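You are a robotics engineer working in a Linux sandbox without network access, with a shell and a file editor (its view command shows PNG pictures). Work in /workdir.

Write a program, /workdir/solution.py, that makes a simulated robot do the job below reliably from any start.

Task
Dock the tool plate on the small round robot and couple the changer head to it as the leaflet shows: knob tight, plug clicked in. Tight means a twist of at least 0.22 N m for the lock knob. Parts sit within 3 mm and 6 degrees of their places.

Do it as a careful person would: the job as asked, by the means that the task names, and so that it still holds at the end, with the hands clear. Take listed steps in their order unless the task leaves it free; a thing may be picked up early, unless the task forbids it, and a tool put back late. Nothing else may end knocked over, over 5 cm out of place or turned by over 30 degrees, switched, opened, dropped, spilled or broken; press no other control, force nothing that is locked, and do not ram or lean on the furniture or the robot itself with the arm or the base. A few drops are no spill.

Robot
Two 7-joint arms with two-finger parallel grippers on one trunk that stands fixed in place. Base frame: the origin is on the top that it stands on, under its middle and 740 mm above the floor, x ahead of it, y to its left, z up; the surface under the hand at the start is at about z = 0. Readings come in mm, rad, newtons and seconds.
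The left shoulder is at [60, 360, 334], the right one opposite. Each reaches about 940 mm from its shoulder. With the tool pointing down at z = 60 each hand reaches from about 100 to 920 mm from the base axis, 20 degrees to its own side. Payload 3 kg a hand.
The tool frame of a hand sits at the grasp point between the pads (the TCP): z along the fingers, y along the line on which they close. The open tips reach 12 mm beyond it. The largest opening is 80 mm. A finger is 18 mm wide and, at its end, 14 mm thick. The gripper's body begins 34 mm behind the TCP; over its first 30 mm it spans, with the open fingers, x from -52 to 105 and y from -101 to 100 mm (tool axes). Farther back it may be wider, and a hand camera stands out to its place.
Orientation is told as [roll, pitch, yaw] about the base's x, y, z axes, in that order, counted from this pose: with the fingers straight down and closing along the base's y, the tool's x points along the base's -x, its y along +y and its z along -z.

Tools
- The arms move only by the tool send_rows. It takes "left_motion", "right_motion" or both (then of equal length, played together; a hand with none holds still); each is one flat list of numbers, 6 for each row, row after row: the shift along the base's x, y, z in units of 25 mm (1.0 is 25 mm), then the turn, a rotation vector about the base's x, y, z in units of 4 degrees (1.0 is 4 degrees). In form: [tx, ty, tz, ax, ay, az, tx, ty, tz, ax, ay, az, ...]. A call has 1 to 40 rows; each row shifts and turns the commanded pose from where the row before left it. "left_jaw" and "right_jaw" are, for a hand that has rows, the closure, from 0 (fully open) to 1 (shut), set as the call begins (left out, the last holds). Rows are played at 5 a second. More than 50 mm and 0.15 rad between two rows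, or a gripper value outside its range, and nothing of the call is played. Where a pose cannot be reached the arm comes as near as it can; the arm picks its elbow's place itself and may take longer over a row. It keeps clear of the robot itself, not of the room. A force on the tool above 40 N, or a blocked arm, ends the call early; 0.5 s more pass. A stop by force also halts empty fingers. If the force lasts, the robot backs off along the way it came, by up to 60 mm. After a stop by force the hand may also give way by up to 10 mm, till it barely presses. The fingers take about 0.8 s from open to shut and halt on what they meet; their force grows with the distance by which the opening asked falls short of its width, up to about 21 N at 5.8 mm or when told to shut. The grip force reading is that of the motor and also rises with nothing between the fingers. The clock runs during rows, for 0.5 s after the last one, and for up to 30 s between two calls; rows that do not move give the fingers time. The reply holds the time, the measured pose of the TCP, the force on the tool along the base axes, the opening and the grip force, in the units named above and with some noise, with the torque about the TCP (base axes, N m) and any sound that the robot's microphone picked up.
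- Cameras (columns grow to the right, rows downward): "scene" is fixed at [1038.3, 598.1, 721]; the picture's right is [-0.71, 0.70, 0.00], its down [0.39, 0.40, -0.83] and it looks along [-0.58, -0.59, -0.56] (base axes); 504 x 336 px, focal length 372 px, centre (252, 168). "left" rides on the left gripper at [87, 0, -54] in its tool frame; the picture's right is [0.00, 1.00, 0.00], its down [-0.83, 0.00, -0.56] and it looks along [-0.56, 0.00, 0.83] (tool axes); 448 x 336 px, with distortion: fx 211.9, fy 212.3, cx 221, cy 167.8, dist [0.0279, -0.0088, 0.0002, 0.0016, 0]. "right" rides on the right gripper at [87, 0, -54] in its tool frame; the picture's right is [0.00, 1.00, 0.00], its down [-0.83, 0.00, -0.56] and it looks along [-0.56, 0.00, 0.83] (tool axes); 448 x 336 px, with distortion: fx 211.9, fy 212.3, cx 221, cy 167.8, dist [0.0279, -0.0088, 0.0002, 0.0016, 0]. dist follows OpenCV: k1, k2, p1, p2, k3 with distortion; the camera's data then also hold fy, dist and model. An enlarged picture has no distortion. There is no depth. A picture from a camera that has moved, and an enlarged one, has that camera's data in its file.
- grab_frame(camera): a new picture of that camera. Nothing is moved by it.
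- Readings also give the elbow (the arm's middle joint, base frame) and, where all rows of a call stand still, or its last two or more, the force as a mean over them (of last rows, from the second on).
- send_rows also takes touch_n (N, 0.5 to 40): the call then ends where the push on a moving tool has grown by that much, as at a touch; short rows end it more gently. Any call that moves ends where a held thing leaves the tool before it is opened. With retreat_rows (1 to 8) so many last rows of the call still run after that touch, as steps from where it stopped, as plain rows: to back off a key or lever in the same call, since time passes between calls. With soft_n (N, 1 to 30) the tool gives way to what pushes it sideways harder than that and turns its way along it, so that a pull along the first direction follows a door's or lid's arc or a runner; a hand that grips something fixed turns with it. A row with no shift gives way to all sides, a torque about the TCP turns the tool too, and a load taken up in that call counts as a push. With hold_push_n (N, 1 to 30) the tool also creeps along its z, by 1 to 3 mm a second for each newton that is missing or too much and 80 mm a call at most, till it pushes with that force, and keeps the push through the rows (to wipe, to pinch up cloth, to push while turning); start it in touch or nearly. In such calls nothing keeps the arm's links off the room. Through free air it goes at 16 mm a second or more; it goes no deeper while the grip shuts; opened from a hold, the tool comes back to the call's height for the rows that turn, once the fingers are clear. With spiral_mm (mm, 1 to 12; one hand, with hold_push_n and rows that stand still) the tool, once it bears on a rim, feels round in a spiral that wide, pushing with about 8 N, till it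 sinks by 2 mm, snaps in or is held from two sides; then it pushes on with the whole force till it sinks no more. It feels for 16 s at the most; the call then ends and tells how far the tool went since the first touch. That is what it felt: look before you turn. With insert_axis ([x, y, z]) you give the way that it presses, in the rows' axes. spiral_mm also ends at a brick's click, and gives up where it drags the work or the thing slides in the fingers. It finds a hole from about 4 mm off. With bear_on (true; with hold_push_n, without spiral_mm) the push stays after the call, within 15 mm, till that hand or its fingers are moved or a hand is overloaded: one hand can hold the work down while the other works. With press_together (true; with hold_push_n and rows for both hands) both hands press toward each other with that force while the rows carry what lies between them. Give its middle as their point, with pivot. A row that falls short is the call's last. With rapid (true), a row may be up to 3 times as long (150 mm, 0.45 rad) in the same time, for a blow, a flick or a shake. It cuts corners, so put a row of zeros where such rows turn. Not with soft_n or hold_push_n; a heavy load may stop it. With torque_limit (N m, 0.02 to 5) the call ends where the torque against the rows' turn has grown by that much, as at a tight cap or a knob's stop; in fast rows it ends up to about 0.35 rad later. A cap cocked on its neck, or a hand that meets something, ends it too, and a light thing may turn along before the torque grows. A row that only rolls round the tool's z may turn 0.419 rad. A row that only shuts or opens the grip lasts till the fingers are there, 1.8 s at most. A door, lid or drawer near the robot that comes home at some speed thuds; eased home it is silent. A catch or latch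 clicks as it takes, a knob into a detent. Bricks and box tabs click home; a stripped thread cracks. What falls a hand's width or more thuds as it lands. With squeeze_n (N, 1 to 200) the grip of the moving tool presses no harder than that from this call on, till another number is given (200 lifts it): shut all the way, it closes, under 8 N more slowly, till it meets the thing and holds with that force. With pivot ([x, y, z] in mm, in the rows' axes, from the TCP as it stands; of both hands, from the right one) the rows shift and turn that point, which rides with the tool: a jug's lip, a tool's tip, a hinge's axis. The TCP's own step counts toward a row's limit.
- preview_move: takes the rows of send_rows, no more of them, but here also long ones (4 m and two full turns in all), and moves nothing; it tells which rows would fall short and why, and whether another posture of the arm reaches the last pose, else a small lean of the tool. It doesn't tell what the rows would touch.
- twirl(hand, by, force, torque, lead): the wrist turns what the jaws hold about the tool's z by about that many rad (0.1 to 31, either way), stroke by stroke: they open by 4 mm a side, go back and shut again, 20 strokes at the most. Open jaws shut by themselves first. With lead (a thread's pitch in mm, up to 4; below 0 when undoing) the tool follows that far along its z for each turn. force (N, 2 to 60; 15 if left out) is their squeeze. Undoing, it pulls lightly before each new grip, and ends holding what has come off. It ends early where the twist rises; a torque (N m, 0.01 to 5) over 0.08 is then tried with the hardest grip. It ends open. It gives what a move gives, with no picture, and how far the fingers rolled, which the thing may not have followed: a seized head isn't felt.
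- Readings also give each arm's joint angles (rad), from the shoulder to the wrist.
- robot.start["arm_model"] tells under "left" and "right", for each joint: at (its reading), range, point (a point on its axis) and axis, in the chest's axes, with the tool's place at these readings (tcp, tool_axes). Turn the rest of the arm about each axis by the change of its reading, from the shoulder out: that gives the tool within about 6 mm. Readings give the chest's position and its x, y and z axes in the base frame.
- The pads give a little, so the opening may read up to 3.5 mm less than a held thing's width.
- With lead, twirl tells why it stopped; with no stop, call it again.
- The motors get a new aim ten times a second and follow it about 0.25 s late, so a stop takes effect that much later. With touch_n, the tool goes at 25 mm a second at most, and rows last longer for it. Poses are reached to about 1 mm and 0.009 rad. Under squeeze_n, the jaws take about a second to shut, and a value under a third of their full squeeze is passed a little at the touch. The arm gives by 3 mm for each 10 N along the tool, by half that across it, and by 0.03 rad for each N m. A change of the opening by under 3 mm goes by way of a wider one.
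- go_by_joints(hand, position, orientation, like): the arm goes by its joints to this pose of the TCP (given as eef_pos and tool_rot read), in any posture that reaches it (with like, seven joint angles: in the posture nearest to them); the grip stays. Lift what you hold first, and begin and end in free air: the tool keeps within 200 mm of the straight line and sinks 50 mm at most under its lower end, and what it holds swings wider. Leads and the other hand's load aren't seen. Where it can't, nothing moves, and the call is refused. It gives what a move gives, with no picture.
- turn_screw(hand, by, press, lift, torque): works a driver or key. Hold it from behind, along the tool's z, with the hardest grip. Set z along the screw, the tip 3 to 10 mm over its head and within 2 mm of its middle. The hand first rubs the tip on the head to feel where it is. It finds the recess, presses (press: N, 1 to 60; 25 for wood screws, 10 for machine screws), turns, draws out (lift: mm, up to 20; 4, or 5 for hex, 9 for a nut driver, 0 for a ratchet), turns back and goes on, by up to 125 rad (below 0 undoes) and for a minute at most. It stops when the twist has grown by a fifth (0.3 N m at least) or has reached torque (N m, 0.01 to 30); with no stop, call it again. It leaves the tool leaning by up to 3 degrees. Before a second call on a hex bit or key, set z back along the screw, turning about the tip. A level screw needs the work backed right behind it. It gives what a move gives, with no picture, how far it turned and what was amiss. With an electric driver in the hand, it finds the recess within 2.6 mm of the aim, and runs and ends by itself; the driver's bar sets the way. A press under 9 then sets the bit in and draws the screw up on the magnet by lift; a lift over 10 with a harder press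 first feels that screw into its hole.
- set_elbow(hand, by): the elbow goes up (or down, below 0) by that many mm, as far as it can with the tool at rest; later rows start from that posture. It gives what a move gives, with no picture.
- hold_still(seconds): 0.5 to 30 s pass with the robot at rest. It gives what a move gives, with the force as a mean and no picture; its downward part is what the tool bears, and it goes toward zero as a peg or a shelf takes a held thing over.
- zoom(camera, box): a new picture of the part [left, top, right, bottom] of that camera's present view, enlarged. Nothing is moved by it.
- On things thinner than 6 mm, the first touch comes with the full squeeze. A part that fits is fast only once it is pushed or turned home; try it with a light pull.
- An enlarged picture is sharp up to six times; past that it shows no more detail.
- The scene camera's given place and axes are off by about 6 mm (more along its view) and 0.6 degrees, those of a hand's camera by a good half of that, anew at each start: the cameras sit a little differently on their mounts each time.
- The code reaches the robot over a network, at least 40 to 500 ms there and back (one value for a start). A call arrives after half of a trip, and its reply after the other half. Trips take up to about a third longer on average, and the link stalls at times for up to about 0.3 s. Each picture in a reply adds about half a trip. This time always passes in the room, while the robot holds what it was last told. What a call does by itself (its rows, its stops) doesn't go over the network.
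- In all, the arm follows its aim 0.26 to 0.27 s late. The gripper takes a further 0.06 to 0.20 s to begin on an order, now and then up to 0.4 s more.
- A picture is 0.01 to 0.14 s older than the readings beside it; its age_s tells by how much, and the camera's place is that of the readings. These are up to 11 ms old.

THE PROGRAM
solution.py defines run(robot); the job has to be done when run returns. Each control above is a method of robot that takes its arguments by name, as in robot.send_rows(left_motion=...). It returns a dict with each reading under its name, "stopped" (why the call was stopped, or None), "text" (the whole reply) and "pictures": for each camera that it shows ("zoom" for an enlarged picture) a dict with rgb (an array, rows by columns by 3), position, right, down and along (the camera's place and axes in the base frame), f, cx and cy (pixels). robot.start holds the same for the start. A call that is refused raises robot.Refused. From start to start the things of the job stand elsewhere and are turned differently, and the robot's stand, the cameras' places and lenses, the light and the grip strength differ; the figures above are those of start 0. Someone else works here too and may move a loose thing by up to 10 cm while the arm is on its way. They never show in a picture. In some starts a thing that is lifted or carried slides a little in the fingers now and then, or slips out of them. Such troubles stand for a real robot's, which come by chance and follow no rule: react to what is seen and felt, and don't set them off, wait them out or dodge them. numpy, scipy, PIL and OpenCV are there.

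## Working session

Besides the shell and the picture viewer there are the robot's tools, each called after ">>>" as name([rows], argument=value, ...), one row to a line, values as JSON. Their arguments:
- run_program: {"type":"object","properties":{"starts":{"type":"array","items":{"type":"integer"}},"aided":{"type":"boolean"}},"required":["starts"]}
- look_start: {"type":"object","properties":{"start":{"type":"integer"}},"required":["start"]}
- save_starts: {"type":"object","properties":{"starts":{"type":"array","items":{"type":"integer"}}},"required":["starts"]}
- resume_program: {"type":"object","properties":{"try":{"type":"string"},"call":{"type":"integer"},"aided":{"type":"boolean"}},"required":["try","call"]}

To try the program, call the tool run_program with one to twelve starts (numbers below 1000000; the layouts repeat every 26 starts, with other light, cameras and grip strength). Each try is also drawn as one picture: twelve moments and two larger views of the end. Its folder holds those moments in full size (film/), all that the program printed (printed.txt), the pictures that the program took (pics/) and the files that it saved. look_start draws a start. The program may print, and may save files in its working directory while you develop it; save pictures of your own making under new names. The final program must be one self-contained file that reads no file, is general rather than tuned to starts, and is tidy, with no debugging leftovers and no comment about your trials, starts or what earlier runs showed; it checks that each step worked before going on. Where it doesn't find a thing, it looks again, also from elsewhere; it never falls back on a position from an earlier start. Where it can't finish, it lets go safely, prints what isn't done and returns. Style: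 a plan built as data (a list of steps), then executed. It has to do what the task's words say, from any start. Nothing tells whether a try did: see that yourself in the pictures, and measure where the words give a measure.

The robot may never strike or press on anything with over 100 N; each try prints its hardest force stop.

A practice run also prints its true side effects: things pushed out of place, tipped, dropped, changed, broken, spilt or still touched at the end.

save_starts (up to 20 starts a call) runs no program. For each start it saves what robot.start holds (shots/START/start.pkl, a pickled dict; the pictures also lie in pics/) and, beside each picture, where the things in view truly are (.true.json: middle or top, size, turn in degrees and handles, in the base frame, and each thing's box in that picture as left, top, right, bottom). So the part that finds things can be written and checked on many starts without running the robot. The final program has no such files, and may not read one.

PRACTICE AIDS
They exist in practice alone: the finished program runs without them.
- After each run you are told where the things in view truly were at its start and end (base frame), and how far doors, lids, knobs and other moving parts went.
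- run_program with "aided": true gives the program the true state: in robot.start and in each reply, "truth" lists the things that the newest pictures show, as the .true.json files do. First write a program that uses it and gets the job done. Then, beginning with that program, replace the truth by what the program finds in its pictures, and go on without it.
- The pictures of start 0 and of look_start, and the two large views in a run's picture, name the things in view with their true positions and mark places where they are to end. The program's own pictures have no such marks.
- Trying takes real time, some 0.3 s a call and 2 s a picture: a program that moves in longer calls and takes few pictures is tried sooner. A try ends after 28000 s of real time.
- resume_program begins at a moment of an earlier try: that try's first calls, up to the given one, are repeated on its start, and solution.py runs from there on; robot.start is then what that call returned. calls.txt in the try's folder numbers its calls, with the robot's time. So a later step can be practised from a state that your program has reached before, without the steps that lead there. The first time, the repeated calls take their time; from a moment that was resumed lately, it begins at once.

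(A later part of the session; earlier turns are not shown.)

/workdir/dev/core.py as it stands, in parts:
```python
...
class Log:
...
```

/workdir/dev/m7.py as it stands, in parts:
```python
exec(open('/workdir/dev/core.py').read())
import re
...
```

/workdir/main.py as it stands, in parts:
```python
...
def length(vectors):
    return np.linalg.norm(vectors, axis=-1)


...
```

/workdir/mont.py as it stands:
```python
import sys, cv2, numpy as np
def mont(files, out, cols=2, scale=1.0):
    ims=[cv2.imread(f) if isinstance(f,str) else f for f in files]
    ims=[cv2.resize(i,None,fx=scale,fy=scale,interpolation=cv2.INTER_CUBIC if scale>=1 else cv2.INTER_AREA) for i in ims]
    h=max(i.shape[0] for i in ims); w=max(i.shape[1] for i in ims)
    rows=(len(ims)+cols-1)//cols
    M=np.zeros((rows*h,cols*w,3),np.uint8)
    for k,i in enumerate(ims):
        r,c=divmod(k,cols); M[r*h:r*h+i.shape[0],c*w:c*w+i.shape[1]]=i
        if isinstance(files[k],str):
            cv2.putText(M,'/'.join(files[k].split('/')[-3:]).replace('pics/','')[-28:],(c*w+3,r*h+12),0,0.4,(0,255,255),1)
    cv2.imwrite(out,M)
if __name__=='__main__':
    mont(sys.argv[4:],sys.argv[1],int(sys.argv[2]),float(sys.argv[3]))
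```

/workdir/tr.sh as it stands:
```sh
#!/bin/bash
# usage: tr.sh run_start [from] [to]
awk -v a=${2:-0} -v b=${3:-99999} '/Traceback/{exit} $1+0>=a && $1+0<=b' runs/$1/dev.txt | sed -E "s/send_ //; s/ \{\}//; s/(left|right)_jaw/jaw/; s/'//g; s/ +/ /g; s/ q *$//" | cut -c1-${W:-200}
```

>>> run_program(starts=[33,36,43,40,52,54,55,57,58,60,64,70], aided=true)

```text
start 33: the program ran to its end; ended at 903 s after 451 calls; force stops 0; side effects: none; picture: runs/015_start33/film.png
truly, at the start (base frame, mm): blue rest post middle [177.0, -196.0, 25.0], turned -54.0 degrees; orange rest post middle [406.0, 68.0, 25.0], turned 109.0 degrees; oval tool plate middle [269.0, -376.0, 27.0], turned 34.0 degrees; guide pin middle [45.0, -129.0, 18.0], turned 151.0 degrees; guide pin middle [76.0, 211.0, 18.0], turned -97.0 degrees; changer head middle [571.0, -189.0, 13.0], turned -152.0 degrees; lock knob middle [23.0, 197.0, 9.0], turned -23.0 degrees; code plug middle [99.0, -100.0, 22.0], turned 56.0 degrees; leaflet middle [476.0, 225.0, 133.0], turned -52.0 degrees; small round robot middle [339.0, -85.0, 50.0], turned -45.0 degrees
truly, at the end (base frame, mm): blue rest post middle [319.0, -99.0, 110.0], turned 128.0 degrees; orange rest post middle [366.0, -112.0, 113.0], turned 2.0 degrees; oval tool plate middle [416.0, -102.0, 127.0], turned -56.0 degrees; changer head middle [414.0, -101.0, 129.0], turned -56.0 degrees; lock knob middle [416.0, -102.0, 151.0], turned 164.0 degrees; code plug middle [545.0, -290.0, 22.0], turned 137.0 degrees; leaflet middle [476.0, 225.0, 133.0], turned -52.0 degrees; small round robot middle [339.0, -85.0, 50.0], turned -45.0 degrees
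blue post: done
orange post: done
plate: done
pin 1: done
pin 2: done
head: done
knob: done
plug: the plug did not click in
plug: stopped in row 2 (left hand): the force on the tool changed by as much as was asked; the commanded pose now lies on the row's line, as far along as the tool got
plug: the plug did not click in
plug: the plug did not click in
plug: the plug did not click in
plug: the plug did not click in
plug: the plug did not click in
plug: the plug did not click in
plug: the plug did not click in
plug: the plug did not click in
plug: the plug did not click in
plug: the plug did not click in
Not done: plug
real 1765 s cpu 195 s from 21:04:24

start 36: the program ran to its end; ended at 609 s after 289 calls; force stops 0; side effects: none; picture: runs/015_start36/film.png
truly, at the start (base frame, mm): blue rest post middle [809.0, -159.0, 25.0], turned -92.0 degrees; orange rest post middle [757.0, -24.0, 25.0], turned 29.0 degrees; oval tool plate middle [345.0, 42.0, 27.0], turned -42.0 degrees; guide pin middle [910.0, -147.0, 18.0], turned -159.0 degrees; guide pin middle [642.0, 110.0, 18.0], turned 24.0 degrees; changer head middle [486.0, -262.0, 13.0], turned -3.0 degrees; lock knob middle [704.0, 124.0, 9.0], turned 133.0 degrees; code plug middle [818.0, 109.0, 22.0], turned -126.0 degrees; small round robot middle [600.0, -80.0, 50.0], turned -180.0 degrees; leaflet middle [843.0, -348.0, 133.0], turned 174.0 degrees
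truly, at the end (base frame, mm): blue rest post middle [638.0, -80.0, 113.0], turned 55.0 degrees; orange rest post middle [562.0, -80.0, 113.0], turned 125.0 degrees; oval tool plate middle [600.0, -79.0, 151.0], turned 180.0 degrees; guide pin middle [580.0, -94.0, 146.0], turned 38.0 degrees; guide pin middle [620.0, -94.0, 146.0], turned 83.0 degrees; changer head middle [602.0, -79.0, 153.0], turned 180.0 degrees; lock knob middle [600.0, -79.0, 175.0], turned 158.0 degrees; code plug middle [536.0, -79.0, 178.0], turned -142.0 degrees; small round robot middle [600.0, -80.0, 50.0], turned 180.0 degrees; leaflet middle [843.0, -348.0, 133.0], turned 174.0 degrees
blue post: done
orange post: done
plate: done
pin 1: done
pin 2: the pin 2 is not where it was
pin 2: done
head: the head has left the fingers
head: done
knob: done
plug: done
The job is done.
real 1441 s cpu 125 s from 21:04:24

start 43: the program ran to its end; ended at 611 s after 249 calls; force stops 0; side effects: none; picture: runs/015_start43/film.png
truly, at the start (base frame, mm): blue rest post middle [624.0, 54.0, 25.0], turned 17.0 degrees; orange rest post middle [785.0, 29.0, 25.0], turned 55.0 degrees; oval tool plate middle [312.0, 203.0, 27.0], turned -8.0 degrees; guide pin middle [782.0, -222.0, 18.0], turned 0.0 degrees; guide pin middle [596.0, 96.0, 18.0], turned 73.0 degrees; changer head middle [208.0, -66.0, 13.0], turned -42.0 degrees; lock knob middle [554.0, 146.0, 9.0], turned -53.0 degrees; code plug middle [608.0, -95.0, 22.0], turned 14.0 degrees; small round robot middle [450.0, -80.0, 50.0], turned -180.0 degrees; leaflet middle [597.0, -383.0, 133.0], turned 178.0 degrees; peg holder middle [720.0, -60.0, 9.0], turned -180.0 degrees
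truly, at the end (base frame, mm): blue rest post middle [488.0, -80.0, 113.0], turned 32.0 degrees; orange rest post middle [412.0, -80.0, 113.0], turned 54.0 degrees; oval tool plate middle [450.0, -80.0, 151.0], turned 179.0 degrees; guide pin middle [429.0, -94.0, 146.0], turned 12.0 degrees; guide pin middle [469.0, -96.0, 146.0], turned 96.0 degrees; changer head middle [452.0, -80.0, 153.0], turned 179.0 degrees; lock knob middle [450.0, -80.0, 175.0], turned -70.0 degrees; code plug middle [386.0, -79.0, 178.0], turned 119.0 degrees; leaflet middle [597.0, -383.0, 133.0], turned 178.0 degrees; small round robot middle [450.0, -80.0, 50.0], turned 180.0 degrees; peg holder middle [720.0, -60.0, 9.0], turned -180.0 degrees
blue post: done
orange post: done
plate: done
pin 1: done
pin 2: done
head: done
knob: done
plug: done
The job is done.
real 1366 s cpu 101 s from 21:05:14

start 40: the program ran to its end; ended at 689 s after 353 calls; force stops 0; side effects: none; picture: runs/015_start40/film.png
truly, at the start (base frame, mm): blue rest post middle [377.0, 295.0, 25.0], turned 43.0 degrees; orange rest post middle [592.0, 139.0, 25.0], turned 99.0 degrees; oval tool plate middle [206.0, -302.0, 27.0], turned 33.0 degrees; guide pin middle [493.0, 7.0, 18.0], turned -44.0 degrees; guide pin middle [320.0, 53.0, 18.0], turned -61.0 degrees; changer head middle [541.0, -344.0, 13.0], turned -11.0 degrees; lock knob middle [251.0, -42.0, 9.0], turned 116.0 degrees; code plug middle [559.0, 220.0, 22.0], turned 47.0 degrees; leaflet middle [744.0, 159.0, 133.0], turned -93.0 degrees; peg holder middle [410.0, 120.0, 9.0], turned -90.0 degrees; small round robot middle [430.0, -150.0, 50.0], turned -90.0 degrees
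truly, at the end (base frame, mm): blue rest post middle [430.0, -112.0, 113.0], turned 12.0 degrees; orange rest post middle [430.0, -188.0, 113.0], turned 11.0 degrees; oval tool plate middle [430.0, -150.0, 151.0], turned -90.0 degrees; guide pin middle [445.0, -170.0, 146.0], turned -13.0 degrees; changer head middle [430.0, -147.0, 153.0], turned -90.0 degrees; lock knob middle [430.0, -150.0, 175.0], turned 179.0 degrees; code plug middle [430.0, -213.0, 178.0], turned 78.0 degrees; peg holder middle [410.0, 120.0, 9.0], turned -90.0 degrees; small round robot middle [430.0, -150.0, 50.0], turned -90.0 degrees; leaflet middle [744.0, 159.0, 133.0], turned -93.0 degrees
blue post: done
orange post: done
plate: done
pin 1: done
pin 2: done
head: the head has left the fingers
head: the head has left the fingers
head: done
knob: done
plug: done
The job is done.
real 1474 s cpu 118 s from 21:04:49

start 52: the program ran to its end; ended at 683 s after 266 calls; force stops 0; side effects: none; picture: runs/015_start52/film.png
truly, at the start (base frame, mm): blue rest post middle [593.0, -148.0, 25.0], turned 31.0 degrees; orange rest post middle [674.0, 76.0, 25.0], turned -37.0 degrees; oval tool plate middle [169.0, 127.0, 27.0], turned 38.0 degrees; guide pin middle [820.0, -92.0, 18.0], turned -58.0 degrees; guide pin middle [481.0, -268.0, 18.0], turned 168.0 degrees; changer head middle [157.0, -74.0, 13.0], turned -146.0 degrees; lock knob middle [576.0, 35.0, 9.0], turned -46.0 degrees; code plug middle [620.0, 140.0, 22.0], turned -117.0 degrees; leaflet middle [736.0, -381.0, 133.0], turned -172.0 degrees; peg holder middle [670.0, -60.0, 9.0], turned -180.0 degrees; small round robot middle [400.0, -80.0, 50.0], turned -180.0 degrees
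truly, at the end (base frame, mm): blue rest post middle [438.0, -80.0, 113.0], turned 170.0 degrees; orange rest post middle [362.0, -80.0, 113.0], turned -15.0 degrees; oval tool plate middle [400.0, -79.0, 151.0], turned -180.0 degrees; guide pin middle [420.0, -94.0, 146.0], turned -121.0 degrees; guide pin middle [380.0, -94.0, 146.0], turned 122.0 degrees; changer head middle [402.0, -79.0, 153.0], turned 180.0 degrees; lock knob middle [400.0, -79.0, 175.0], turned -45.0 degrees; code plug middle [336.0, -79.0, 178.0], turned -117.0 degrees; leaflet middle [736.0, -381.0, 133.0], turned -172.0 degrees; small round robot middle [400.0, -80.0, 50.0], turned 180.0 degrees; peg holder middle [670.0, -60.0, 9.0], turned -180.0 degrees
blue post: done
orange post: done
plate: done
pin 1: done
pin 2: done
head: done
knob: done
plug: done
The job is done.
real 1442 s cpu 105 s from 21:05:14

start 54: the program ran to its end; ended at 631 s after 278 calls; force stops 0; side effects: none; picture: runs/015_start54/film.png
truly, at the start (base frame, mm): blue rest post middle [524.0, 357.0, 25.0], turned -151.0 degrees; orange rest post middle [241.0, 66.0, 25.0], turned -159.0 degrees; oval tool plate middle [348.0, -291.0, 27.0], turned -128.0 degrees; guide pin middle [498.0, 125.0, 18.0], turned 18.0 degrees; guide pin middle [343.0, 352.0, 18.0], turned 138.0 degrees; changer head middle [575.0, -292.0, 13.0], turned -57.0 degrees; lock knob middle [144.0, 34.0, 9.0], turned 85.0 degrees; code plug middle [551.0, 135.0, 22.0], turned -10.0 degrees; small round robot middle [430.0, -50.0, 50.0], turned -90.0 degrees; peg holder middle [410.0, 220.0, 9.0], turned -90.0 degrees; leaflet middle [714.0, 309.0, 133.0], turned -93.0 degrees
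truly, at the end (base frame, mm): blue rest post middle [430.0, -11.0, 113.0], turned -146.0 degrees; oval tool plate middle [430.0, -49.0, 151.0], turned -90.0 degrees; guide pin middle [444.0, -69.0, 146.0], turned 49.0 degrees; guide pin middle [445.0, -29.0, 146.0], turned 167.0 degrees; changer head middle [429.0, -47.0, 153.0], turned -90.0 degrees; lock knob middle [430.0, -49.0, 175.0], turned -19.0 degrees; code plug middle [429.0, -113.0, 178.0], turned -115.0 degrees; small round robot middle [430.0, -50.0, 50.0], turned -90.0 degrees; peg holder middle [410.0, 220.0, 9.0], turned -90.0 degrees
blue post: done
orange post: done
plate: done
pin 1: done
pin 2: done
head: the head is not where it was
head: done
knob: done
plug: done
The job is done.
real 1392 s cpu 115 s from 21:05:12

start 55: the program ran to its end; ended at 553 s after 236 calls; force stops 0; side effects: none; picture: runs/015_start55/film.png
truly, at the start (base frame, mm): blue rest post middle [689.0, 96.0, 25.0], turned -78.0 degrees; orange rest post middle [754.0, -186.0, 25.0], turned -28.0 degrees; oval tool plate middle [507.0, 152.0, 27.0], turned -153.0 degrees; guide pin middle [757.0, -137.0, 18.0], turned -165.0 degrees; guide pin middle [776.0, 49.0, 18.0], turned -31.0 degrees; changer head middle [269.0, -46.0, 13.0], turned 54.0 degrees; lock knob middle [672.0, -208.0, 9.0], turned 147.0 degrees; code plug middle [620.0, 123.0, 22.0], turned -131.0 degrees; leaflet middle [741.0, -386.0, 133.0], turned -173.0 degrees; small round robot middle [500.0, -80.0, 50.0], turned -180.0 degrees
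truly, at the end (base frame, mm): blue rest post middle [538.0, -80.0, 113.0], turned 172.0 degrees; orange rest post middle [462.0, -80.0, 113.0], turned 125.0 degrees; oval tool plate middle [500.0, -80.0, 151.0], turned -180.0 degrees; guide pin middle [480.0, -95.0, 146.0], turned 166.0 degrees; guide pin middle [520.0, -95.0, 146.0], turned 75.0 degrees; changer head middle [502.0, -80.0, 153.0], turned -180.0 degrees; lock knob middle [500.0, -80.0, 175.0], turned 75.0 degrees; code plug middle [436.0, -80.0, 178.0], turned -117.0 degrees; small round robot middle [500.0, -80.0, 50.0], turned 180.0 degrees; leaflet middle [741.0, -386.0, 133.0], turned -173.0 degrees
blue post: done
orange post: done
plate: done
pin 1: done
pin 2: done
head: done
knob: done
plug: done
The job is done.
real 1354 s cpu 96 s from 21:04:58

start 57: the program ran to its end; ended at 389 s after 237 calls; force stops 0; side effects: none; picture: runs/015_start57/film.png
truly, at the start (base frame, mm): blue rest post middle [480.0, 115.0, 25.0], turned -114.0 degrees; orange rest post middle [819.0, -84.0, 25.0], turned 143.0 degrees; oval tool plate middle [272.0, 153.0, 27.0], turned 113.0 degrees; guide pin middle [572.0, -221.0, 18.0], turned -150.0 degrees; guide pin middle [527.0, 216.0, 18.0], turned 31.0 degrees; changer head middle [116.0, -112.0, 13.0], turned -97.0 degrees; lock knob middle [425.0, 141.0, 9.0], turned -116.0 degrees; code plug middle [682.0, -143.0, 22.0], turned -178.0 degrees; small round robot middle [400.0, -80.0, 50.0], turned -180.0 degrees; peg holder middle [670.0, -60.0, 9.0], turned -180.0 degrees; leaflet middle [579.0, -347.0, 133.0], turned -179.0 degrees
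truly, at the end (base frame, mm): blue rest post middle [438.0, -80.0, 113.0], turned -124.0 degrees; orange rest post middle [362.0, -80.0, 113.0], turned -61.0 degrees; oval tool plate middle [401.0, -79.0, 151.0], turned -180.0 degrees; guide pin middle [572.0, -221.0, 18.0], turned -150.0 degrees; guide pin middle [574.0, 224.0, 18.0], turned 86.0 degrees; changer head middle [116.0, -112.0, 13.0], turned -97.0 degrees; lock knob middle [425.0, 141.0, 9.0], turned -116.0 degrees; code plug middle [682.0, -143.0, 22.0], turned -178.0 degrees; leaflet middle [579.0, -347.0, 133.0], turned -179.0 degrees
blue post: done
orange post: done
plate: done
pin 1: the pin 1 cannot be made out in the fingers
pin 1: the pin 1 stops 5 mm short
pin 1: stopped in row 1 (left hand): the force on the tool changed by as much as was asked; the commanded pose now lies on the row's line, as far along as the tool got
pin 1: the pin 1 stops 5 mm short
pin 1: stopped in row 1 (left hand): the force on the tool changed by as much as was asked; the commanded pose now lies on the row's line, as far along as the tool got
pin 1: stopped in row 1 (left hand): the force on the tool changed by as much as was asked; the commanded pose now lies on the row's line, as far along as the tool got
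pin 1: stopped in row 1 (left hand): the force on the tool changed by as much as was asked; the commanded pose now lies on the row's line, as far along as the tool got
pin 1: stopped in row 1 (left hand): the force on the tool changed by as much as was asked; the commanded pose now lies on the row's line, as far along as the tool got
pin 1: the pin 1 stops 4 mm short
pin 1: stopped in row 1 (left hand): the force on the tool changed by as much as was asked; the commanded pose now lies on the row's line, as far along as the tool got
pin 1: stopped in row 1 (left hand): the force on the tool changed by as much as was asked; the commanded pose now lies on the row's line, as far along as the tool got
pin 1: stopped in row 1 (left hand): the force on the tool changed by as much as was asked; the commanded pose now lies on the row's line, as far along as the tool got
Not done: pin 1, pin 2, head, knob, plug
real 854 s cpu 99 s from 21:04:55

start 58: the program ran to its end; ended at 867 s after 379 calls; force stops 0; side effects: none; picture: runs/015_start58/film.png
truly, at the start (base frame, mm): blue rest post middle [528.0, 149.0, 25.0], turned 42.0 degrees; orange rest post middle [584.0, 134.0, 25.0], turned -162.0 degrees; oval tool plate middle [303.0, 128.0, 27.0], turned -48.0 degrees; guide pin middle [436.0, 181.0, 18.0], turned 73.0 degrees; guide pin middle [504.0, -251.0, 18.0], turned -110.0 degrees; changer head middle [135.0, -28.0, 13.0], turned -49.0 degrees; lock knob middle [777.0, 31.0, 9.0], turned 134.0 degrees; code plug middle [592.0, 24.0, 22.0], turned 24.0 degrees; leaflet middle [763.0, -359.0, 133.0], turned 171.0 degrees; small round robot middle [400.0, -80.0, 50.0], turned -180.0 degrees; peg holder middle [670.0, -60.0, 9.0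], turned -180.0 degrees
truly, at the end (base frame, mm): blue rest post middle [438.0, -80.0, 113.0], turned -118.0 degrees; orange rest post middle [362.0, -80.0, 113.0], turned -120.0 degrees; oval tool plate middle [400.0, -79.0, 151.0], turned 180.0 degrees; guide pin middle [436.0, -104.0, 146.0], turned 74.0 degrees; changer head middle [192.0, 127.0, 13.0], turned 0.0 degrees; lock knob middle [777.0, 31.0, 9.0], turned 134.0 degrees; code plug middle [592.0, 24.0, 22.0], turned 24.0 degrees; small round robot middle [400.0, -80.0, 50.0], turned -180.0 degrees; peg holder middle [670.0, -60.0, 9.0], turned -180.0 degrees
blue post: done
orange post: the orange post has left the fingers
orange post: done
plate: done
pin 1: the pin 1 stops 3 mm short
pin 1: done
pin 2: done
head: the head stops 11 mm short
head: the head stops 9 mm short
head: the head stops 10 mm short
head: the head stops 10 mm short
head: the head stops 11 mm short
head: the head stops 9 mm short
head: the head stops 11 mm short
head: the head stops 11 mm short
head: the head stops 11 mm short
head: the head stops 11 mm short
head: the head stops 10 mm short
head: the head stops 8 mm short
Not done: head, knob, plug
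real 1721 s cpu 120 s from 21:05:14

start 60: the program ran to its end; ended at 635 s after 327 calls; force stops 0; side effects: none; picture: runs/015_start60/film.png
truly, at the start (base frame, mm): blue rest post middle [703.0, 49.0, 25.0], turned -175.0 degrees; orange rest post middle [652.0, 63.0, 25.0], turned -6.0 degrees; oval tool plate middle [155.0, -8.0, 27.0], turned -80.0 degrees; guide pin middle [607.0, 159.0, 18.0], turned 51.0 degrees; guide pin middle [585.0, -160.0, 18.0], turned -63.0 degrees; changer head middle [241.0, 162.0, 13.0], turned -32.0 degrees; lock knob middle [808.0, -144.0, 9.0], turned -52.0 degrees; code plug middle [515.0, 92.0, 22.0], turned 132.0 degrees; leaflet middle [645.0, -350.0, 133.0], turned 178.0 degrees; peg holder middle [670.0, -60.0, 9.0], turned -180.0 degrees; small round robot middle [400.0, -80.0, 50.0], turned -180.0 degrees
truly, at the end (base frame, mm): blue rest post middle [438.0, -80.0, 113.0], turned -78.0 degrees; orange rest post middle [362.0, -80.0, 113.0], turned -16.0 degrees; oval tool plate middle [400.0, -80.0, 151.0], turned 180.0 degrees; guide pin middle [380.0, -94.0, 146.0], turned 32.0 degrees; guide pin middle [420.0, -95.0, 146.0], turned -95.0 degrees; changer head middle [403.0, -80.0, 153.0], turned 179.0 degrees; lock knob middle [400.0, -80.0, 175.0], turned 111.0 degrees; code plug middle [337.0, -79.0, 178.0], turned 78.0 degrees; small round robot middle [400.0, -80.0, 50.0], turned 180.0 degrees; leaflet middle [645.0, -350.0, 133.0], turned 178.0 degrees; peg holder middle [670.0, -60.0, 9.0], turned -180.0 degrees
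blue post: done
orange post: done
plate: the plate has left the fingers
plate: done
pin 1: done
pin 2: done
head: done
knob: the knob has left the fingers
knob: done
plug: the plug has left the fingers
plug: done
The job is done.
real 1480 s cpu 124 s from 21:04:24

start 64: the program ran to its end; ended at 622 s after 302 calls; force stops 0; side effects: none; picture: runs/015_start64/film.png
truly, at the start (base frame, mm): blue rest post middle [773.0, 25.0, 25.0], turned -95.0 degrees; orange rest post middle [324.0, 113.0, 25.0], turned -154.0 degrees; oval tool plate middle [442.0, 170.0, 27.0], turned 70.0 degrees; guide pin middle [604.0, 62.0, 18.0], turned 66.0 degrees; guide pin middle [572.0, 23.0, 18.0], turned -123.0 degrees; changer head middle [151.0, -101.0, 13.0], turned -179.0 degrees; lock knob middle [267.0, 104.0, 9.0], turned 97.0 degrees; code plug middle [651.0, -148.0, 22.0], turned 69.0 degrees; leaflet middle [778.0, -338.0, 133.0], turned 163.0 degrees; peg holder middle [670.0, -60.0, 9.0], turned -180.0 degrees; small round robot middle [400.0, -80.0, 50.0], turned -180.0 degrees
truly, at the end (base frame, mm): blue rest post middle [438.0, -80.0, 113.0], turned -16.0 degrees; oval tool plate middle [400.0, -80.0, 151.0], turned 179.0 degrees; guide pin middle [380.0, -95.0, 146.0], turned 26.0 degrees; guide pin middle [421.0, -95.0, 146.0], turned -19.0 degrees; changer head middle [402.0, -80.0, 153.0], turned 180.0 degrees; lock knob middle [400.0, -80.0, 175.0], turned -171.0 degrees; code plug middle [336.0, -79.0, 178.0], turned 54.0 degrees; small round robot middle [400.0, -80.0, 50.0], turned 180.0 degrees; peg holder middle [670.0, -60.0, 9.0], turned -180.0 degrees
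blue post: done
orange post: done
plate: the plate has left the fingers
plate: the plate has left the fingers
plate: done
pin 1: done
pin 2: done
head: done
knob: done
plug: done
The job is done.
real 1427 s cpu 110 s from 21:04:25

start 70: the program ran to its end; ended at 155 s after 102 calls; force stops 0; side effects: none; picture: runs/015_start70/film.png
truly, at the start (base frame, mm): blue rest post middle [484.0, -12.0, 25.0], turned 79.0 degrees; orange rest post middle [477.0, 57.0, 25.0], turned -31.0 degrees; oval tool plate middle [297.0, -418.0, 27.0], turned 95.0 degrees; guide pin middle [447.0, 19.0, 18.0], turned 46.0 degrees; guide pin middle [258.0, -22.0, 18.0], turned 18.0 degrees; changer head middle [559.0, -414.0, 13.0], turned 88.0 degrees; lock knob middle [184.0, -26.0, 9.0], turned -102.0 degrees; code plug middle [239.0, 52.0, 22.0], turned 166.0 degrees; leaflet middle [626.0, -67.0, 133.0], turned -92.0 degrees; peg holder middle [360.0, 70.0, 9.0], turned -90.0 degrees; small round robot middle [380.0, -200.0, 50.0], turned -90.0 degrees
truly, at the end (base frame, mm): blue rest post middle [484.0, -12.0, 25.0], turned 79.0 degrees; orange rest post middle [477.0, 57.0, 25.0], turned -31.0 degrees; oval tool plate middle [297.0, -418.0, 27.0], turned 95.0 degrees; guide pin middle [447.0, 19.0, 18.0], turned 46.0 degrees; guide pin middle [258.0, -22.0, 18.0], turned 18.0 degrees; changer head middle [559.0, -414.0, 13.0], turned 88.0 degrees; lock knob middle [184.0, -26.0, 9.0], turned -102.0 degrees; code plug middle [239.0, 52.0, 22.0], turned 166.0 degrees; peg holder middle [360.0, 70.0, 9.0], turned -90.0 degrees; leaflet middle [626.0, -67.0, 133.0], turned -92.0 degrees; small round robot middle [380.0, -200.0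, 50.0], turned -90.0 degrees
survey: the round robot's rings are not to be seen
survey: the round robot's rings are not to be seen
survey: the round robot's rings are not to be seen
Not done: blue post, orange post, plate, pin 1, pin 2, head, knob, plug
real 385 s cpu 61 s from 21:04:49
```

View /workdir/runs/015_start33/film.png

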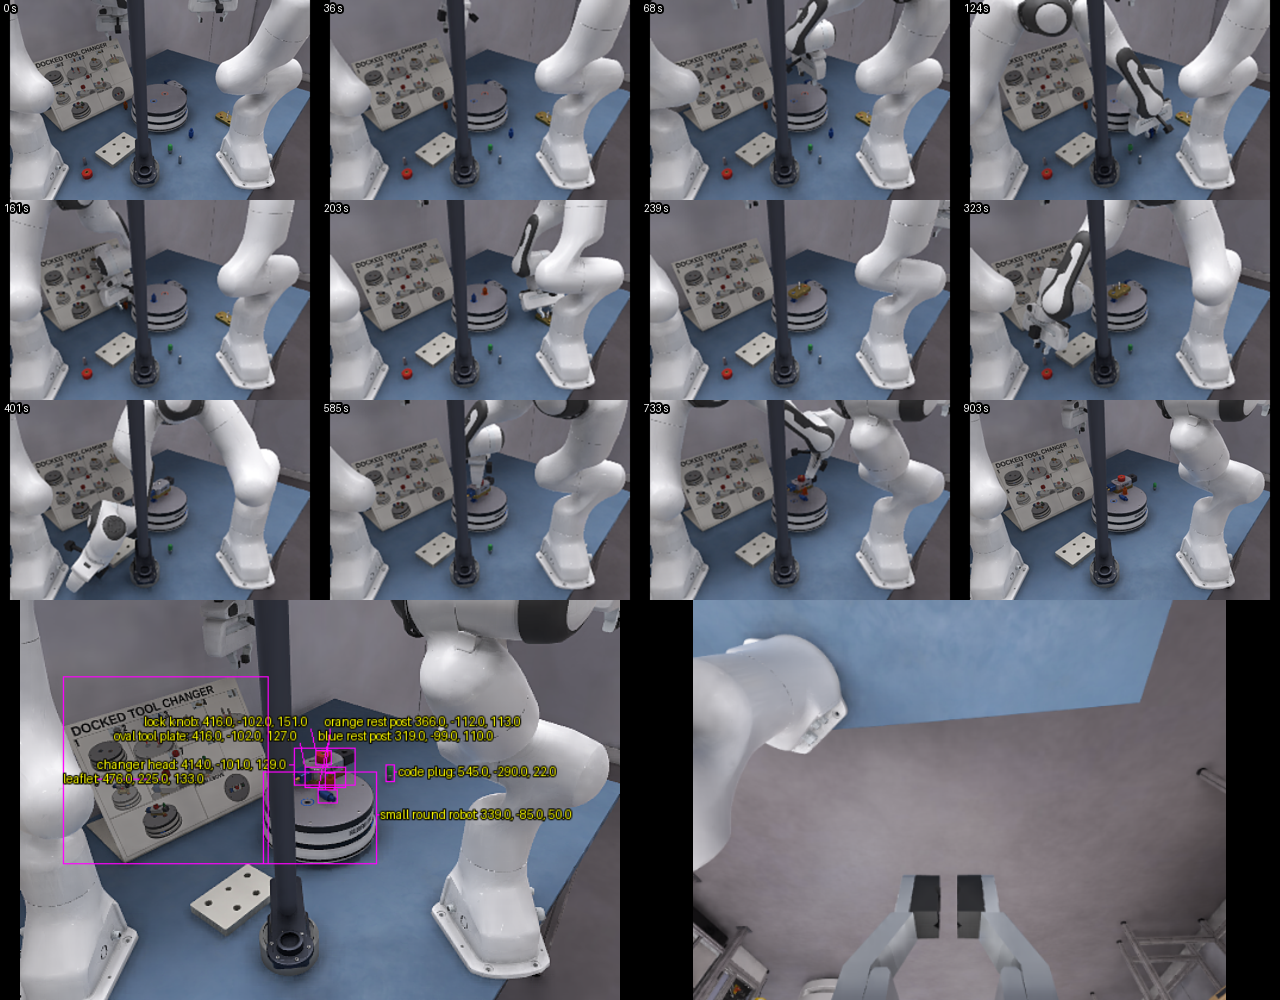

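```bash
cd /workdir && W=190 ./tr.sh 015_start33 | grep -E "=> (confirm|lower|look_in_hand|adjust|feel_top|approach|prepare)|TROUBLE" | awk '$1<640' | cut -c1-150 | head -90
```

```text
 77.2 => prepare holder@[134.6, 90.5, 0.0] y135.1 t0.0 s0.89; plate@[270.1, -377.4, -0.0] y34.9 t0.0 s0.74; head@[570.5, -190.8, -0.0] y-151.7 t0.0 s0
 117.3 => approach left c48 [178.0, -197.0, 29.0, 30.0, 5.0] w20 dTrue cpu 6.4
 135.9 => approach left c14 [313.0, -59.0, 116.0, -120.0, 5.0] wNone dTrue cpu 2.8
 137.0 => look_in_hand blue post@[-2.3, 0.4, 27.5] y180.0 t175.3 s0.82 lean 4.7 cpu 0.9
 137.0 => adjust round robot@[339.7, -85.4, 0.0] y-45.1 t0.0 s0.93 cpu 0.1
 143.4 => lower foot 87.8 seat 88.0 cpu 0.0
 146.8 => confirm blue post@[313.2, -58.7, 88.0] y-45.1 t0.0 s0.90 seat [312.9 -58.4 88. ] cpu 0.3
 157.6 => approach left c36 [406.0, 67.0, 31.0, 45.0, 25.0] w20 dTrue cpu 0.5
 174.3 => approach left c13 [366.0, -112.0, 120.0, -45.0, 25.0] wNone dTrue cpu 1.9
 175.3 => look_in_hand orange post@[-14.1, -0.0, 28.1] y180.0 t155.0 s0.77 lean 25.0 cpu 0.9
 175.3 => adjust round robot@[339.7, -85.4, 0.0] y-45.1 t0.0 s0.93 cpu 0.0
 180.9 => lower foot 88.0 seat 88.0 cpu 0.0
 184.3 => confirm orange post@[366.4, -112.2, 88.0] y-45.1 t0.0 s0.76 seat [ 366.5 -112.3 88. ] cpu 0.2
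 199.2 => approach right c46 [270.0, -377.0, 39.0, 15.0, 50.0] w8 dTrue cpu 1.4
 214.4 => approach right c5 [340.0, -85.0, 162.0, -65.0, 50.0] wNone dTrue cpu 0.5
 215.6 => look_in_hand plate@[-30.1, -0.1, 24.8] y151.0 t129.3 s0.85 lean 50.7 cpu 1.1
 215.6 => adjust round robot@[339.7, -85.4, 0.0] y-45.1 t0.0 s0.93 cpu 0.0
 221.5 => lower foot 123.6 seat 124.0 cpu 0.0
 226.4 => confirm plate@[339.9, -85.3, 124.0] y-46.0 t0.0 s0.86 seat [339.7 -85.4 124. ] cpu 0.4
 244.1 => approach left c60 [46.0, -130.0, 29.0, -210.0, -15.0] w12 dTrue cpu 2.5
 264.6 => approach left c15 [336.0, -61.0, 157.0, -121.0, -15.0] wNone dTrue cpu 4.4
 265.7 => look_in_hand pin@[5.9, 0.5, 28.6] y180.0 t165.6 s0.73 lean 14.4 cpu 0.7
 265.7 => adjust plate@[339.7, -84.9, 124.0] y-46.0 t0.0 s0.85 cpu 0.1
 272.0 => lower foot 128.1 seat 128.0 cpu 0.0
 275.4 => confirm pin@[336.7, -60.1, 128.0] y-46.0 t0.0 s0.69 seat [336.6 -60.1 128. ] cpu 0.3
 275.4 => approach NONE of 29 cpu 22.5
 323.0 => approach right c80 [76.0, 209.0, 30.0, 135.0, -25.0] w12 dTrue cpu 8.6
 337.5 => approach right c15 [364.0, -89.0, 158.0, 149.0, -25.0] wNone dTrue cpu 1.1
 338.5 => look_in_hand pin@[12.5, -0.1, 27.8] y180.0 t155.3 s0.82 lean 24.7 cpu 0.4
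 338.5 => adjust plate@[340.0, -85.2, 124.0] y-46.0 t0.0 s0.90 cpu 0.1
 346.9 => lower foot 127.9 seat 128.0 cpu 0.0
 352.0 => confirm pin@[365.9, -89.3, 128.0] y-46.0 t0.0 s0.74 seat [364.7 -89.1 128. ] cpu 0.1
 358.4 => approach right c18 [571.0, -191.0, 16.0, 28.0, 0.0] w54 dTrue cpu 0.3
 372.3 => approach right c15 [341.0, -86.0, 156.0, 134.0, -0.0] wNone dTrue cpu 0.4
 373.3 => look_in_hand head@[-1.6, -0.2, 15.7] y0.0 t179.9 s0.86 lean 0.1 cpu 0.6
 373.3 => adjust plate@[340.0, -85.2, 124.0] y-46.0 t0.0 s0.90 cpu 0.0
 381.1 => lower foot 140.0 seat 140.0 cpu 0.0
 384.6 => confirm head@[339.9, -85.1, 140.0] y-45.7 t0.0 s0.82 seat [340. -85.2 140. ] cpu 0.3
 396.6 => approach right c149 [24.0, 194.0, 18.0, 240.0, 30.0] w35 dFalse cpu 3.8
 423.2 => approach right c0 [591.0, -231.0, 17.0, 60.0, 30.0] wNone dTrue cpu 6.8
 423.2 => look_in_hand knob@[-9.2, -0.1, 14.8] y180.0 t150.2 s0.76 lean 29.8 cpu 0.4
 431.6 => approach right c18 [591.0, -230.0, 15.0, 60.0, 0.0] w35 dTrue cpu 0.1
 443.0 => approach right c19 [340.0, -85.0, 180.0, 89.0, 0.0] wNone dTrue cpu 0.2
 444.2 => look_in_hand knob@[-0.2, 0.2, 15.0] y180.0 t179.7 s0.69 lean 0.3 cpu 0.4
 444.2 => adjust head@[339.5, -85.7, 140.0] y-45.7 t0.0 s0.69 cpu 0.1
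 449.9 => lower foot 172.9 seat 166.0 cpu 0.0
 634.3 => feel_top 0.20 cpu 0.0
```

```bash
cd /workdir && W=210 ./tr.sh 015_start33 449 735 | grep -v "pic " | head -70; cat > dev/a33.py <<'EOF'
exec(open('/workdir/dev/core.py').read())
L=Log(sys.argv[1]); last={}
for i,V in enumerate(L.V):
    for t in V['truth'] or []:
        if t['name'] in sys.argv[2:] :
            k=t['name']; v=(tuple(t['centre']),t['yaw'],t.get('tilt'))
            if k=='guide pin': k+=str(np.round(np.array(t['centre'][:2])/25))
            if k not in last or length(np.subtract(v[0],last[k][0]))>1.5 or abs(v[2]-last[k][2])>1: print(i,V['tag'][-24:],t['name'],v); last[k]=v
EOF
python3 dev/a33.py 015_start33 "oval tool plate" "blue rest post"
```

```text
 449.9 => lower foot 172.9 seat 166.0 cpu 0.0
 449.9 twirl r 0 {hand: right, by: 25, lead: 1.25, torque: 0.35} [339.2, -85.0, 183.7] [0.3, 0.4, -101.1] F [0.0, -0.6, 0.3] w 54.5 q [-0.3, -0.5, 1.2, 2.7, 0.7, 0.7, 2.1] [fingers rolled: 19.024, strokes: 7]
 517.9 r 1 [338.6, -85.9, 183.4] [-0.2, -0.2, -101.1] F [1.1, 0.6, 0.3] w 54.5
 518.6 r 1 [339.2, -85.1, 183.4] [-0.2, -0.2, -101.1] F [-0.5, -0.7, 0.3] w 54.5
 519.4 twirl r 0 {hand: right, by: 25, lead: 1.25, torque: 0.35} [339.7, -85.4, 180.8] [-0.3, -0.1, -101.5] F [-0.2, -0.1, 1.0] w 54.2 q [-0.3, -0.5, 1.2, 2.7, 0.7, 0.7, 2.1] [fingers rolled: 15.708, strokes: 6
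 585.0 r 1 [339.8, -85.5, 180.7] [0.2, -0.1, -101.5] F [-0.4, 1.0, 0.0] w 54.2
 585.8 r 1 [338.2, -84.2, 181.4] [0.2, -0.1, -101.5] F [0.5, -1.5, -0.3] w 54.2
 586.6 r 1 [339.2, -85.6, 181.1] [-0.1, -0.1, -101.6] F [-0.2, 0.3, 0.0] w 54.2
 587.4 twirl r 0 {hand: right, by: 25, lead: 1.25, torque: 0.35} [340.0, -85.0, 181.6] [0.1, -0.3, 59.0] F [-0.4, -0.7, 0.7] w 54.2 q [0.2, -0.2, 0.6, 2.7, 0.2, 0.6, -0.4] the twist at the wrist rose to the tor
 626.4 feel_top knob@[339.5, -85.7, 166.0] y-45.7 t0.0 s0.69
 626.4 r 4 [338.4, -84.6, 215.5] [-0.1, 0.0, 59.0] F [-0.5, 0.1, 0.2] w 54.2
 627.8 r 3 {jaw: 0.9} [338.5, -84.6, 214.6] [-0.1, 0.0, 59.0] F [0.3, 0.0, 0.4] w 7.2
 629.8 r 16 {touch_n: 3} [338.8, -85.0, 196.2] [-0.1, 0.0, 59.0] F [0.1, -0.7, 0.5] w 7.2 q [0.2, -0.3, 0.6, 2.7, 0.2, 0.7, -0.4] TOUCH 
 633.1 r 3 [339.8, -84.8, 252.5] [0.3, 0.1, 59.0] F [-0.2, 0.3, 0.0] w 7.2
 634.3 => feel_top 0.20 cpu 0.0
 634.3 => screw_on cpu 14.9
 634.3 click_in plug
 634.3 line_up plug
 634.3 fetch plug
 634.3 find plug
 634.3 approach 55
 634.3 park right 35
 634.3 r 7 [602.8, -162.7, 330.0] [0.1, 0.2, 19.9] F [0.1, -0.2, -0.5] w 7.2
 642.5 l 15 {jaw: 0.53} [96.3, -104.0, 83.4] [0.5, 15.1, -15.3] F [-0.6, -0.1, -0.3] w 38.0 q [1.0, 0.3, 0.4, 2.4, 0.2, 0.6, 0.9] 
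 646.3 => approach left c40 [99.0, -101.0, 29.0, -15.0, 15.0] w18 dTrue cpu 1.3
 646.3 pick plug left c40 [99.0, -101.0, 29.0, -15.0, 15.0] w18 dTrue
 646.3 look_again plug
 646.3 => look_again plug@[99.7, -101.1, -0.0] y0.0 t0.0 s0.75 cpu 0.2
 646.3 l 1 [98.3, -102.3, 76.7] [0.3, 15.0, -15.2] F [0.1, -0.1, 0.2] w 38.0
 648.2 l 1 [99.8, -100.8, 76.4] [0.0, 15.0, -14.8] F [0.0, 0.0, -1.2] w 38.0
 649.0 l 10 {touch_n: 6} [101.3, -100.3, 28.6] [-0.4, 15.0, -15.0] F [0.1, -0.1, 0.1] w 38.0
 651.6 look_again plug
 651.6 => look_again plug@[99.3, -100.8, -0.0] y0.0 t0.0 s0.73 cpu 0.2
 651.6 l 1 [100.2, -99.8, 29.0] [-0.4, 15.0, -15.0] F [0.9, -0.5, 0.4] w 38.0
 652.6 l 1 [100.2, -100.8, 28.7] [0.1, 15.1, -14.8] F [-0.1, -0.6, 0.0] w 38.0
 653.4 l 1 [98.8, -100.7, 28.8] [0.1, 15.1, -15.4] F [0.0, -0.5, 0.4] w 38.0
 654.2 l 3 {jaw: 1.0} [98.9, -99.9, 28.8] [0.1, 15.0, -15.3] F [0.6, -0.3, 0.8] w 17.3
 655.8 l 3 [99.0, -100.8, 83.7] [0.1, 15.1, -15.4] F [-0.3, 0.1, -0.7] w 17.3
 657.0 => fetch cpu 6.6
 657.0 approach 32
 657.0 park right 35
 657.0 r 22 [244.6, -583.2, 471.4] [-0.2, 0.2, -140.1] F [0.5, -1.0, 0.0] w 7.2 q [-0.9, -0.9, -0.0, 2.4, -0.0, 1.6, 1.6] 
 664.5 l 16 [385.5, -130.8, 217.4] [-0.1, 15.1, -75.6] F [-0.2, 0.6, 0.2] w 17.2 q [0.9, 0.4, 0.1, 1.8, -0.1, 1.2, -0.2] 
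 668.5 => approach left c13 [384.0, -131.0, 185.0, -76.0, 15.0] wNone dTrue cpu 2.4
 668.5 l 2 {touch_n: 5} [384.5, -130.9, 206.1] [0.0, 15.0, -75.6] F [0.5, 0.2, -0.8] w 17.2
 669.6 look_in_hand
 669.6 => look_in_hand plug@[-7.7, 0.2, 27.6] y180.0 t164.4 s0.71 lean 15.6 cpu 0.9
 669.6 adjust head 
 669.6 => adjust head@[339.5, -85.7, 140.0] y-45.7 t0.0 s0.69 cpu 0.1
 669.6 l 1 {touch_n: 5} [384.3, -131.6, 198.5] [0.1, 15.5, -75.5] F [-0.3, -0.6, -1.2] w 17.2
 671.5 l 1 [384.3, -131.5, 198.6] [0.1, 15.5, -75.5] F [0.3, 0.3, 0.3] w 17.2
 672.3 => line_up cpu 10.3
 672.3 lower plug 6
 672.3 l 7 {touch_n: 6} [384.0, -132.3, 194.8] [0.1, 15.4, -75.5] F [-0.1, 0.5, 0.2] w 17.2 q TOUCH 
 673.8 l 3 {hold_push_n: 12, spiral_mm: 3, insert_axis: [0, 0, -1]} [386.2, -129.8, 185.0] [-0.6, 15.9, -76.2] F [-0.9, 0.4, 1.9] w 17.3 q row 3 (left hand): it sank and bears again, or is held from two sides; 
 680.4 => lower foot 156.4 seat 156.0 cpu 0.0
 680.4 l 7 {touch_n: 15} [385.5, -131.7, 184.5] [0.2, 15.8, -76.0] F [1.2, 3.0, 11.3] w 17.2
 682.4 l 4 {touch_n: 22} [385.3, -132.5, 184.0] [0.4, 15.6, -75.5] F [1.6, 1.9, 19.0] w 17.2
 683.8 l 5 {touch_n: 30} [385.7, -134.4, 183.5] [0.2, 15.4, -75.5] F [2.0, 1.0, 23.5] w 17.2
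 685.5 l 2 [384.6, -132.7, 183.7] [0.1, 14.9, -76.0] F [4.0, -0.8, 22.3] w 17.2
 686.4 l 10 {touch_n: 2.5} [383.7, -131.3, 184.0] [0.0, 15.1, -76.1] F [3.0, -1.2, 12.0] w 17.2
 689.0 TROUBLE click_in the plug did not click in
 689.0 recover
 689.0 l 6 {touch_n: 15} [381.1, -129.1, 230.3] [-0.1, 15.6, -76.1] F [0.0, 0.7, -5.3] w 17.2
 691.9 click_in plug
 691.9 line_up plug
 691.9 approach 32
 691.9 l 2 [385.2, -132.7, 219.0] [-0.1, 15.5, -90.3] F [2.6, -1.5, -0.1] w 17.2
 693.3 => approach left c13 [384.0, -132.0, 185.0, -91.0, 16.0] wNone dTrue cpu 0.1
 693.3 l 2 {touch_n: 5} [385.1, -132.0, 206.5] [-0.3, 15.8, -90.8] F [2.1, -1.3, 0.1] w 17.2
0 prepare blue rest post ((177.0, -196.0, 25.0), -54.0, 0)
0 prepare oval tool plate ((269.0, -376.0, 27.0), 34.0, 0)
23 _in/line_up/look_in_hand blue rest post ((314.0, -60.0, 137.0), 157.0, 0)
24 set_in/confirm blue rest post ((313.0, -58.0, 113.0), 157.0, 0)
31 _in/line_up/look_in_hand oval tool plate ((339.0, -85.0, 174.0), -46.0, 0)
32 set_in/confirm oval tool plate ((339.0, -85.0, 151.0), -46.0, 0)
54 _in/line_up/look_in_hand blue rest post ((318.0, -69.0, 124.0), 142.0, 25)
54 _in/line_up/look_in_hand oval tool plate ((345.0, -87.0, 166.0), -52.0, 14)
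55 _in/line_up/look_in_hand blue rest post ((319.0, -99.0, 110.0), 128.0, 90)
55 _in/line_up/look_in_hand oval tool plate ((416.0, -102.0, 127.0), -56.0, 0)
```

```bash
cd /workdir && cat > dev/a34.py <<'EOF'
exec(open('/workdir/dev/core.py').read())
L=Log(sys.argv[1]); a,b=map(float,sys.argv[2:4])
for n,h,k,r in L.L['moves']:
    if a<=r['time_s']<=b: print(r['time_s'],n,{x:y for x,y in k.items() if 'motion' not in x},'|',' // '.join(l for l in r['text'].split('\n') if not l.startswith(('left_','right_','chest','time_s')))[:600], [x for x in r if x not in L.L['start']])
EOF
python3 dev/a34.py 015_start33 673 684; grep -h -o "heard[^]]*" runs/01[345]_*/dev.txt | sort | uniq -c; grep -c "spiral" runs/01[345]*/dev.txt | grep -v ":0"
```

```text
673.8 send_rows {'touch_n': 6} | left joints allow a turn about the tool's z of: [3.84, -2.443] // stopped in row 5 (left hand): the force on the tool changed by as much as was asked; the commanded pose now lies on the row's line, as far along as the tool got ["left joints allow a turn about the tool's z of", 'stopped in row 5 (left hand)']
680.4 send_rows {'hold_push_n': 12, 'spiral_mm': 3, 'insert_axis': [0, 0, -1]} | left joints allow a turn about the tool's z of: [3.84, -2.443] // the left tool went since the first touch: [2.3, 2.7, -9.8] // heard: snap // stopped in row 3 (left hand): it sank and bears again, or is held from two sides; the commanded pose is now the measured one ['left_mean force', 'right_mean force', "left joints allow a turn about the tool's z of", 'the left tool went since the first touch', 'heard', 'stopped in row 3 (left hand)']
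682.4 send_rows {'touch_n': 15} | left joints allow a turn about the tool's z of: [3.84, -2.443] ["left joints allow a turn about the tool's z of"]
683.8 send_rows {'touch_n': 22} | left joints allow a turn about the tool's z of: [3.84, -2.443] ["left joints allow a turn about the tool's z of"]
      1 heard: pop'
     27 heard: snap'
      9 heard: thud'
runs/013_start11/dev.txt:2
runs/013_start6/dev.txt:1
runs/013_start9/dev.txt:1
runs/014_start26/dev.txt:3
runs/014_start30/dev.txt:2
runs/014_start36/dev.txt:1
runs/014_start38/dev.txt:1
runs/014_start40/dev.txt:1
runs/014_start44/dev.txt:1
runs/014_start45/dev.txt:1
runs/015_start33/dev.txt:1
runs/015_start36/dev.txt:1
runs/015_start52/dev.txt:2
runs/015_start54/dev.txt:2
runs/015_start57/dev.txt:3
runs/015_start58/dev.txt:14
runs/015_start60/dev.txt:1
runs/015_start64/dev.txt:2
```

```bash
cd /workdir && t=$(grep -m1 "set_in pin 1" runs/015_start57/dev.txt | awk '{print $1}'); W=170 ./tr.sh 015_start57 $t $(python3 -c "print($t+62)") | grep -v "^ *[0-9.]* \(look_again\|look_in_hand\|adjust\)"
```

```text
 215.7 confirm plate
 215.7 pic 32 right
 215.7 => confirm plate@[399.9, -79.4, 124.0] y-179.6 t0.0 s0.86 seat [400.3 -79.9 124. ] cpu 0.4
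 215.7 => set_in cpu 4.8
 215.7 set_in pin 1
 215.7 line_up pin 1
 215.7 fetch pin 1
 215.7 find pin 1
 215.7 approach 55
 215.7 park right 35
 215.7 r 10 [632.7, -259.0, 466.7] [0.1, 0.0, 100.2] F [-0.2, -0.4, -0.7] w 20.1
 221.2 l 6 {jaw: 0.6} [558.2, 233.1, 215.7] [0.2, -0.1, -103.5] F [-0.1, 0.0, 0.4] w 32.1
 223.3 set_e l 0 {hand: left, by: 80} [558.4, 233.4, 216.1] [0.1, -0.2, -103.5] F [-0.2, 0.0, -0.3] w 32.1 q [-0.6, 0.1, 0.9, 2.3, -0.1, 0.8, -1.5] [left hand out of reac
 224.3 l 2 {jaw: 0.6} [537.8, 222.7, 127.0] [0.2, 0.0, -104.5] F [-1.4, 0.7, 0.0] w 32.1
 225.5 set_e l 0 {hand: left, by: 80} [537.5, 223.1, 126.9] [0.1, -0.1, -104.5] F [0.2, -0.3, -0.4] w 32.1 q [-0.4, 0.3, 0.6, 2.4, -0.3, 0.5, -1.3] [left hand out of reac
 226.7 l 1 {jaw: 0.6} [525.5, 215.8, 82.8] [-0.1, 0.4, -105.0] F [-0.7, 0.3, 0.3] w 32.1
 227.8 => approach left c24 [527.0, 216.0, 28.0, -105.0, 0.0] w12 dTrue cpu 1.6
 227.8 pick pin 1 left c24 [527.0, 216.0, 28.0, -105.0, 0.0] w12 dTrue
 227.8 pic 33 left
 227.8 => look_again pin@[527.9, 216.4, 0.0] y0.0 t0.0 s0.83 cpu 0.2
 227.8 l 1 [527.3, 216.4, 73.4] [0.0, 0.0, -105.0] F [1.7, -0.3, -0.6] w 32.1
 229.2 l 10 {touch_n: 6} [528.0, 215.7, 25.7] [0.0, 0.1, -105.0] F [-0.2, -0.4, -0.2] w 32.1
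 231.9 pic 34 left
 231.9 => look_again pin@[527.7, 216.4, 0.0] y0.0 t0.0 s0.74 cpu 0.2
 231.9 l 1 [527.9, 215.8, 25.7] [0.0, 0.1, -105.0] F [-0.4, 0.5, 0.6] w 32.1
 233.1 l 1 [527.7, 215.7, 27.0] [0.0, 0.1, -105.0] F [0.7, -0.5, 0.0] w 32.1
 234.0 l 1 [526.2, 216.0, 27.7] [0.0, 0.1, -105.0] F [-0.4, -0.2, 0.8] w 32.1
 234.8 l 1 [526.3, 216.0, 27.7] [0.0, 0.1, -105.0] F [-0.5, 0.1, 0.3] w 32.1
 235.7 l 3 {jaw: 1.0} [527.1, 215.9, 28.0] [0.2, -0.3, -105.0] F [-0.7, -0.4, 0.1] w 10.7
 237.4 l 3 [527.5, 215.8, 82.0] [0.2, -0.3, -105.0] F [0.2, 0.2, -0.7] w 10.3
 238.7 approach 34
 238.7 l 17 [419.1, -94.4, 191.4] [-0.1, -0.3, -75.1] F [0.2, 0.4, -0.2] w 10.2 q [0.2, 0.4, 0.7, 2.1, -0.3, 0.8, -0.2] 
 243.6 => approach left c14 [420.0, -94.0, 156.0, -75.0, -0.0] wNone dTrue cpu 0.5
 243.6 l 2 {touch_n: 5} [419.2, -94.6, 179.7] [-0.1, -0.3, -74.6] F [0.4, -0.2, -0.7] w 10.2
 244.7 pic 35 left
 244.7 TROUBLE look_in_hand the pin 1 cannot be made out in the fingers
 244.7 TROUBLE line_up the pin 1 cannot be made out in the fingers
 244.7 TROUBLE set_in the pin 1 cannot be made out in the fingers
 244.7 recover
 244.7 l 6 {touch_n: 15} [418.9, -93.8, 234.2] [-0.1, -0.3, -74.6] F [-0.1, 0.4, -0.8] w 10.2
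 248.8 set_in pin 1
 248.8 line_up pin 1
 248.8 approach 34
 248.8 l 2 [420.4, -94.9, 190.0] [-0.1, -0.3, -74.6] F [0.3, 1.0, 0.5] w 11.1
 250.4 => approach left c14 [420.0, -94.0, 156.0, -75.0, -0.0] wNone dTrue cpu 0.2
 250.4 l 2 {touch_n: 5} [418.7, -94.9, 178.1] [-0.1, -0.3, -74.6] F [0.3, -0.6, -0.6] w 11.1
 251.5 pic 36 left
 251.5 => look_in_hand pin@[-0.2, -0.3, 28.1] y180.0 t179.7 s0.31 lean 0.3 cpu 0.8
 251.5 => adjust plate@[399.9, -79.4, 124.0] y-179.6 t0.0 s0.71 cpu 0.1
 251.5 l 1 {touch_n: 5} [419.5, -95.1, 172.2] [-0.1, 0.2, -74.6] F [-0.5, 0.2, 0.1] w 11.1
 253.6 l 1 [419.6, -94.9, 172.1] [-0.1, 0.2, -74.6] F [-0.1, 0.6, 0.0] w 11.1
 254.4 lower pin 1 8
 254.4 l 11 {touch_n: 8} [419.2, -95.4, 162.3] [-0.1, 0.2, -74.6] F [-0.5, 1.2, 1.1] w 11.1 q [0.2, 0.4, 0.7, 2.1, -0.4, 0.8, -0.1] TOUCH 
 256.9 l 3 {hold_push_n: 12, spiral_mm: 3, insert_axis: [0, 0, -1]} [417.7, -96.7, 161.3] [0.3, -0.3, -75.5] F [4.8, -1.3, 7.6] w 11.1 q [the left tool went since the fir
 274.2 TROUBLE lower the pin 1 stops 5 mm short
 274.2 TROUBLE set_in the pin 1 stops 5 mm short
 274.2 recover
 274.2 l 6 {touch_n: 15} [417.0, -95.1, 213.1] [-0.2, 0.2, -74.7] F [-0.6, 0.4, -1.6] w 11.1
 277.1 set_in pin 1
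 277.1 line_up pin 1
 277.1 approach 34
 277.1 l 1 [418.2, -93.7, 188.4] [0.0, 0.6, -73.9] F [0.5, 0.3, -0.3] w 11.1
```

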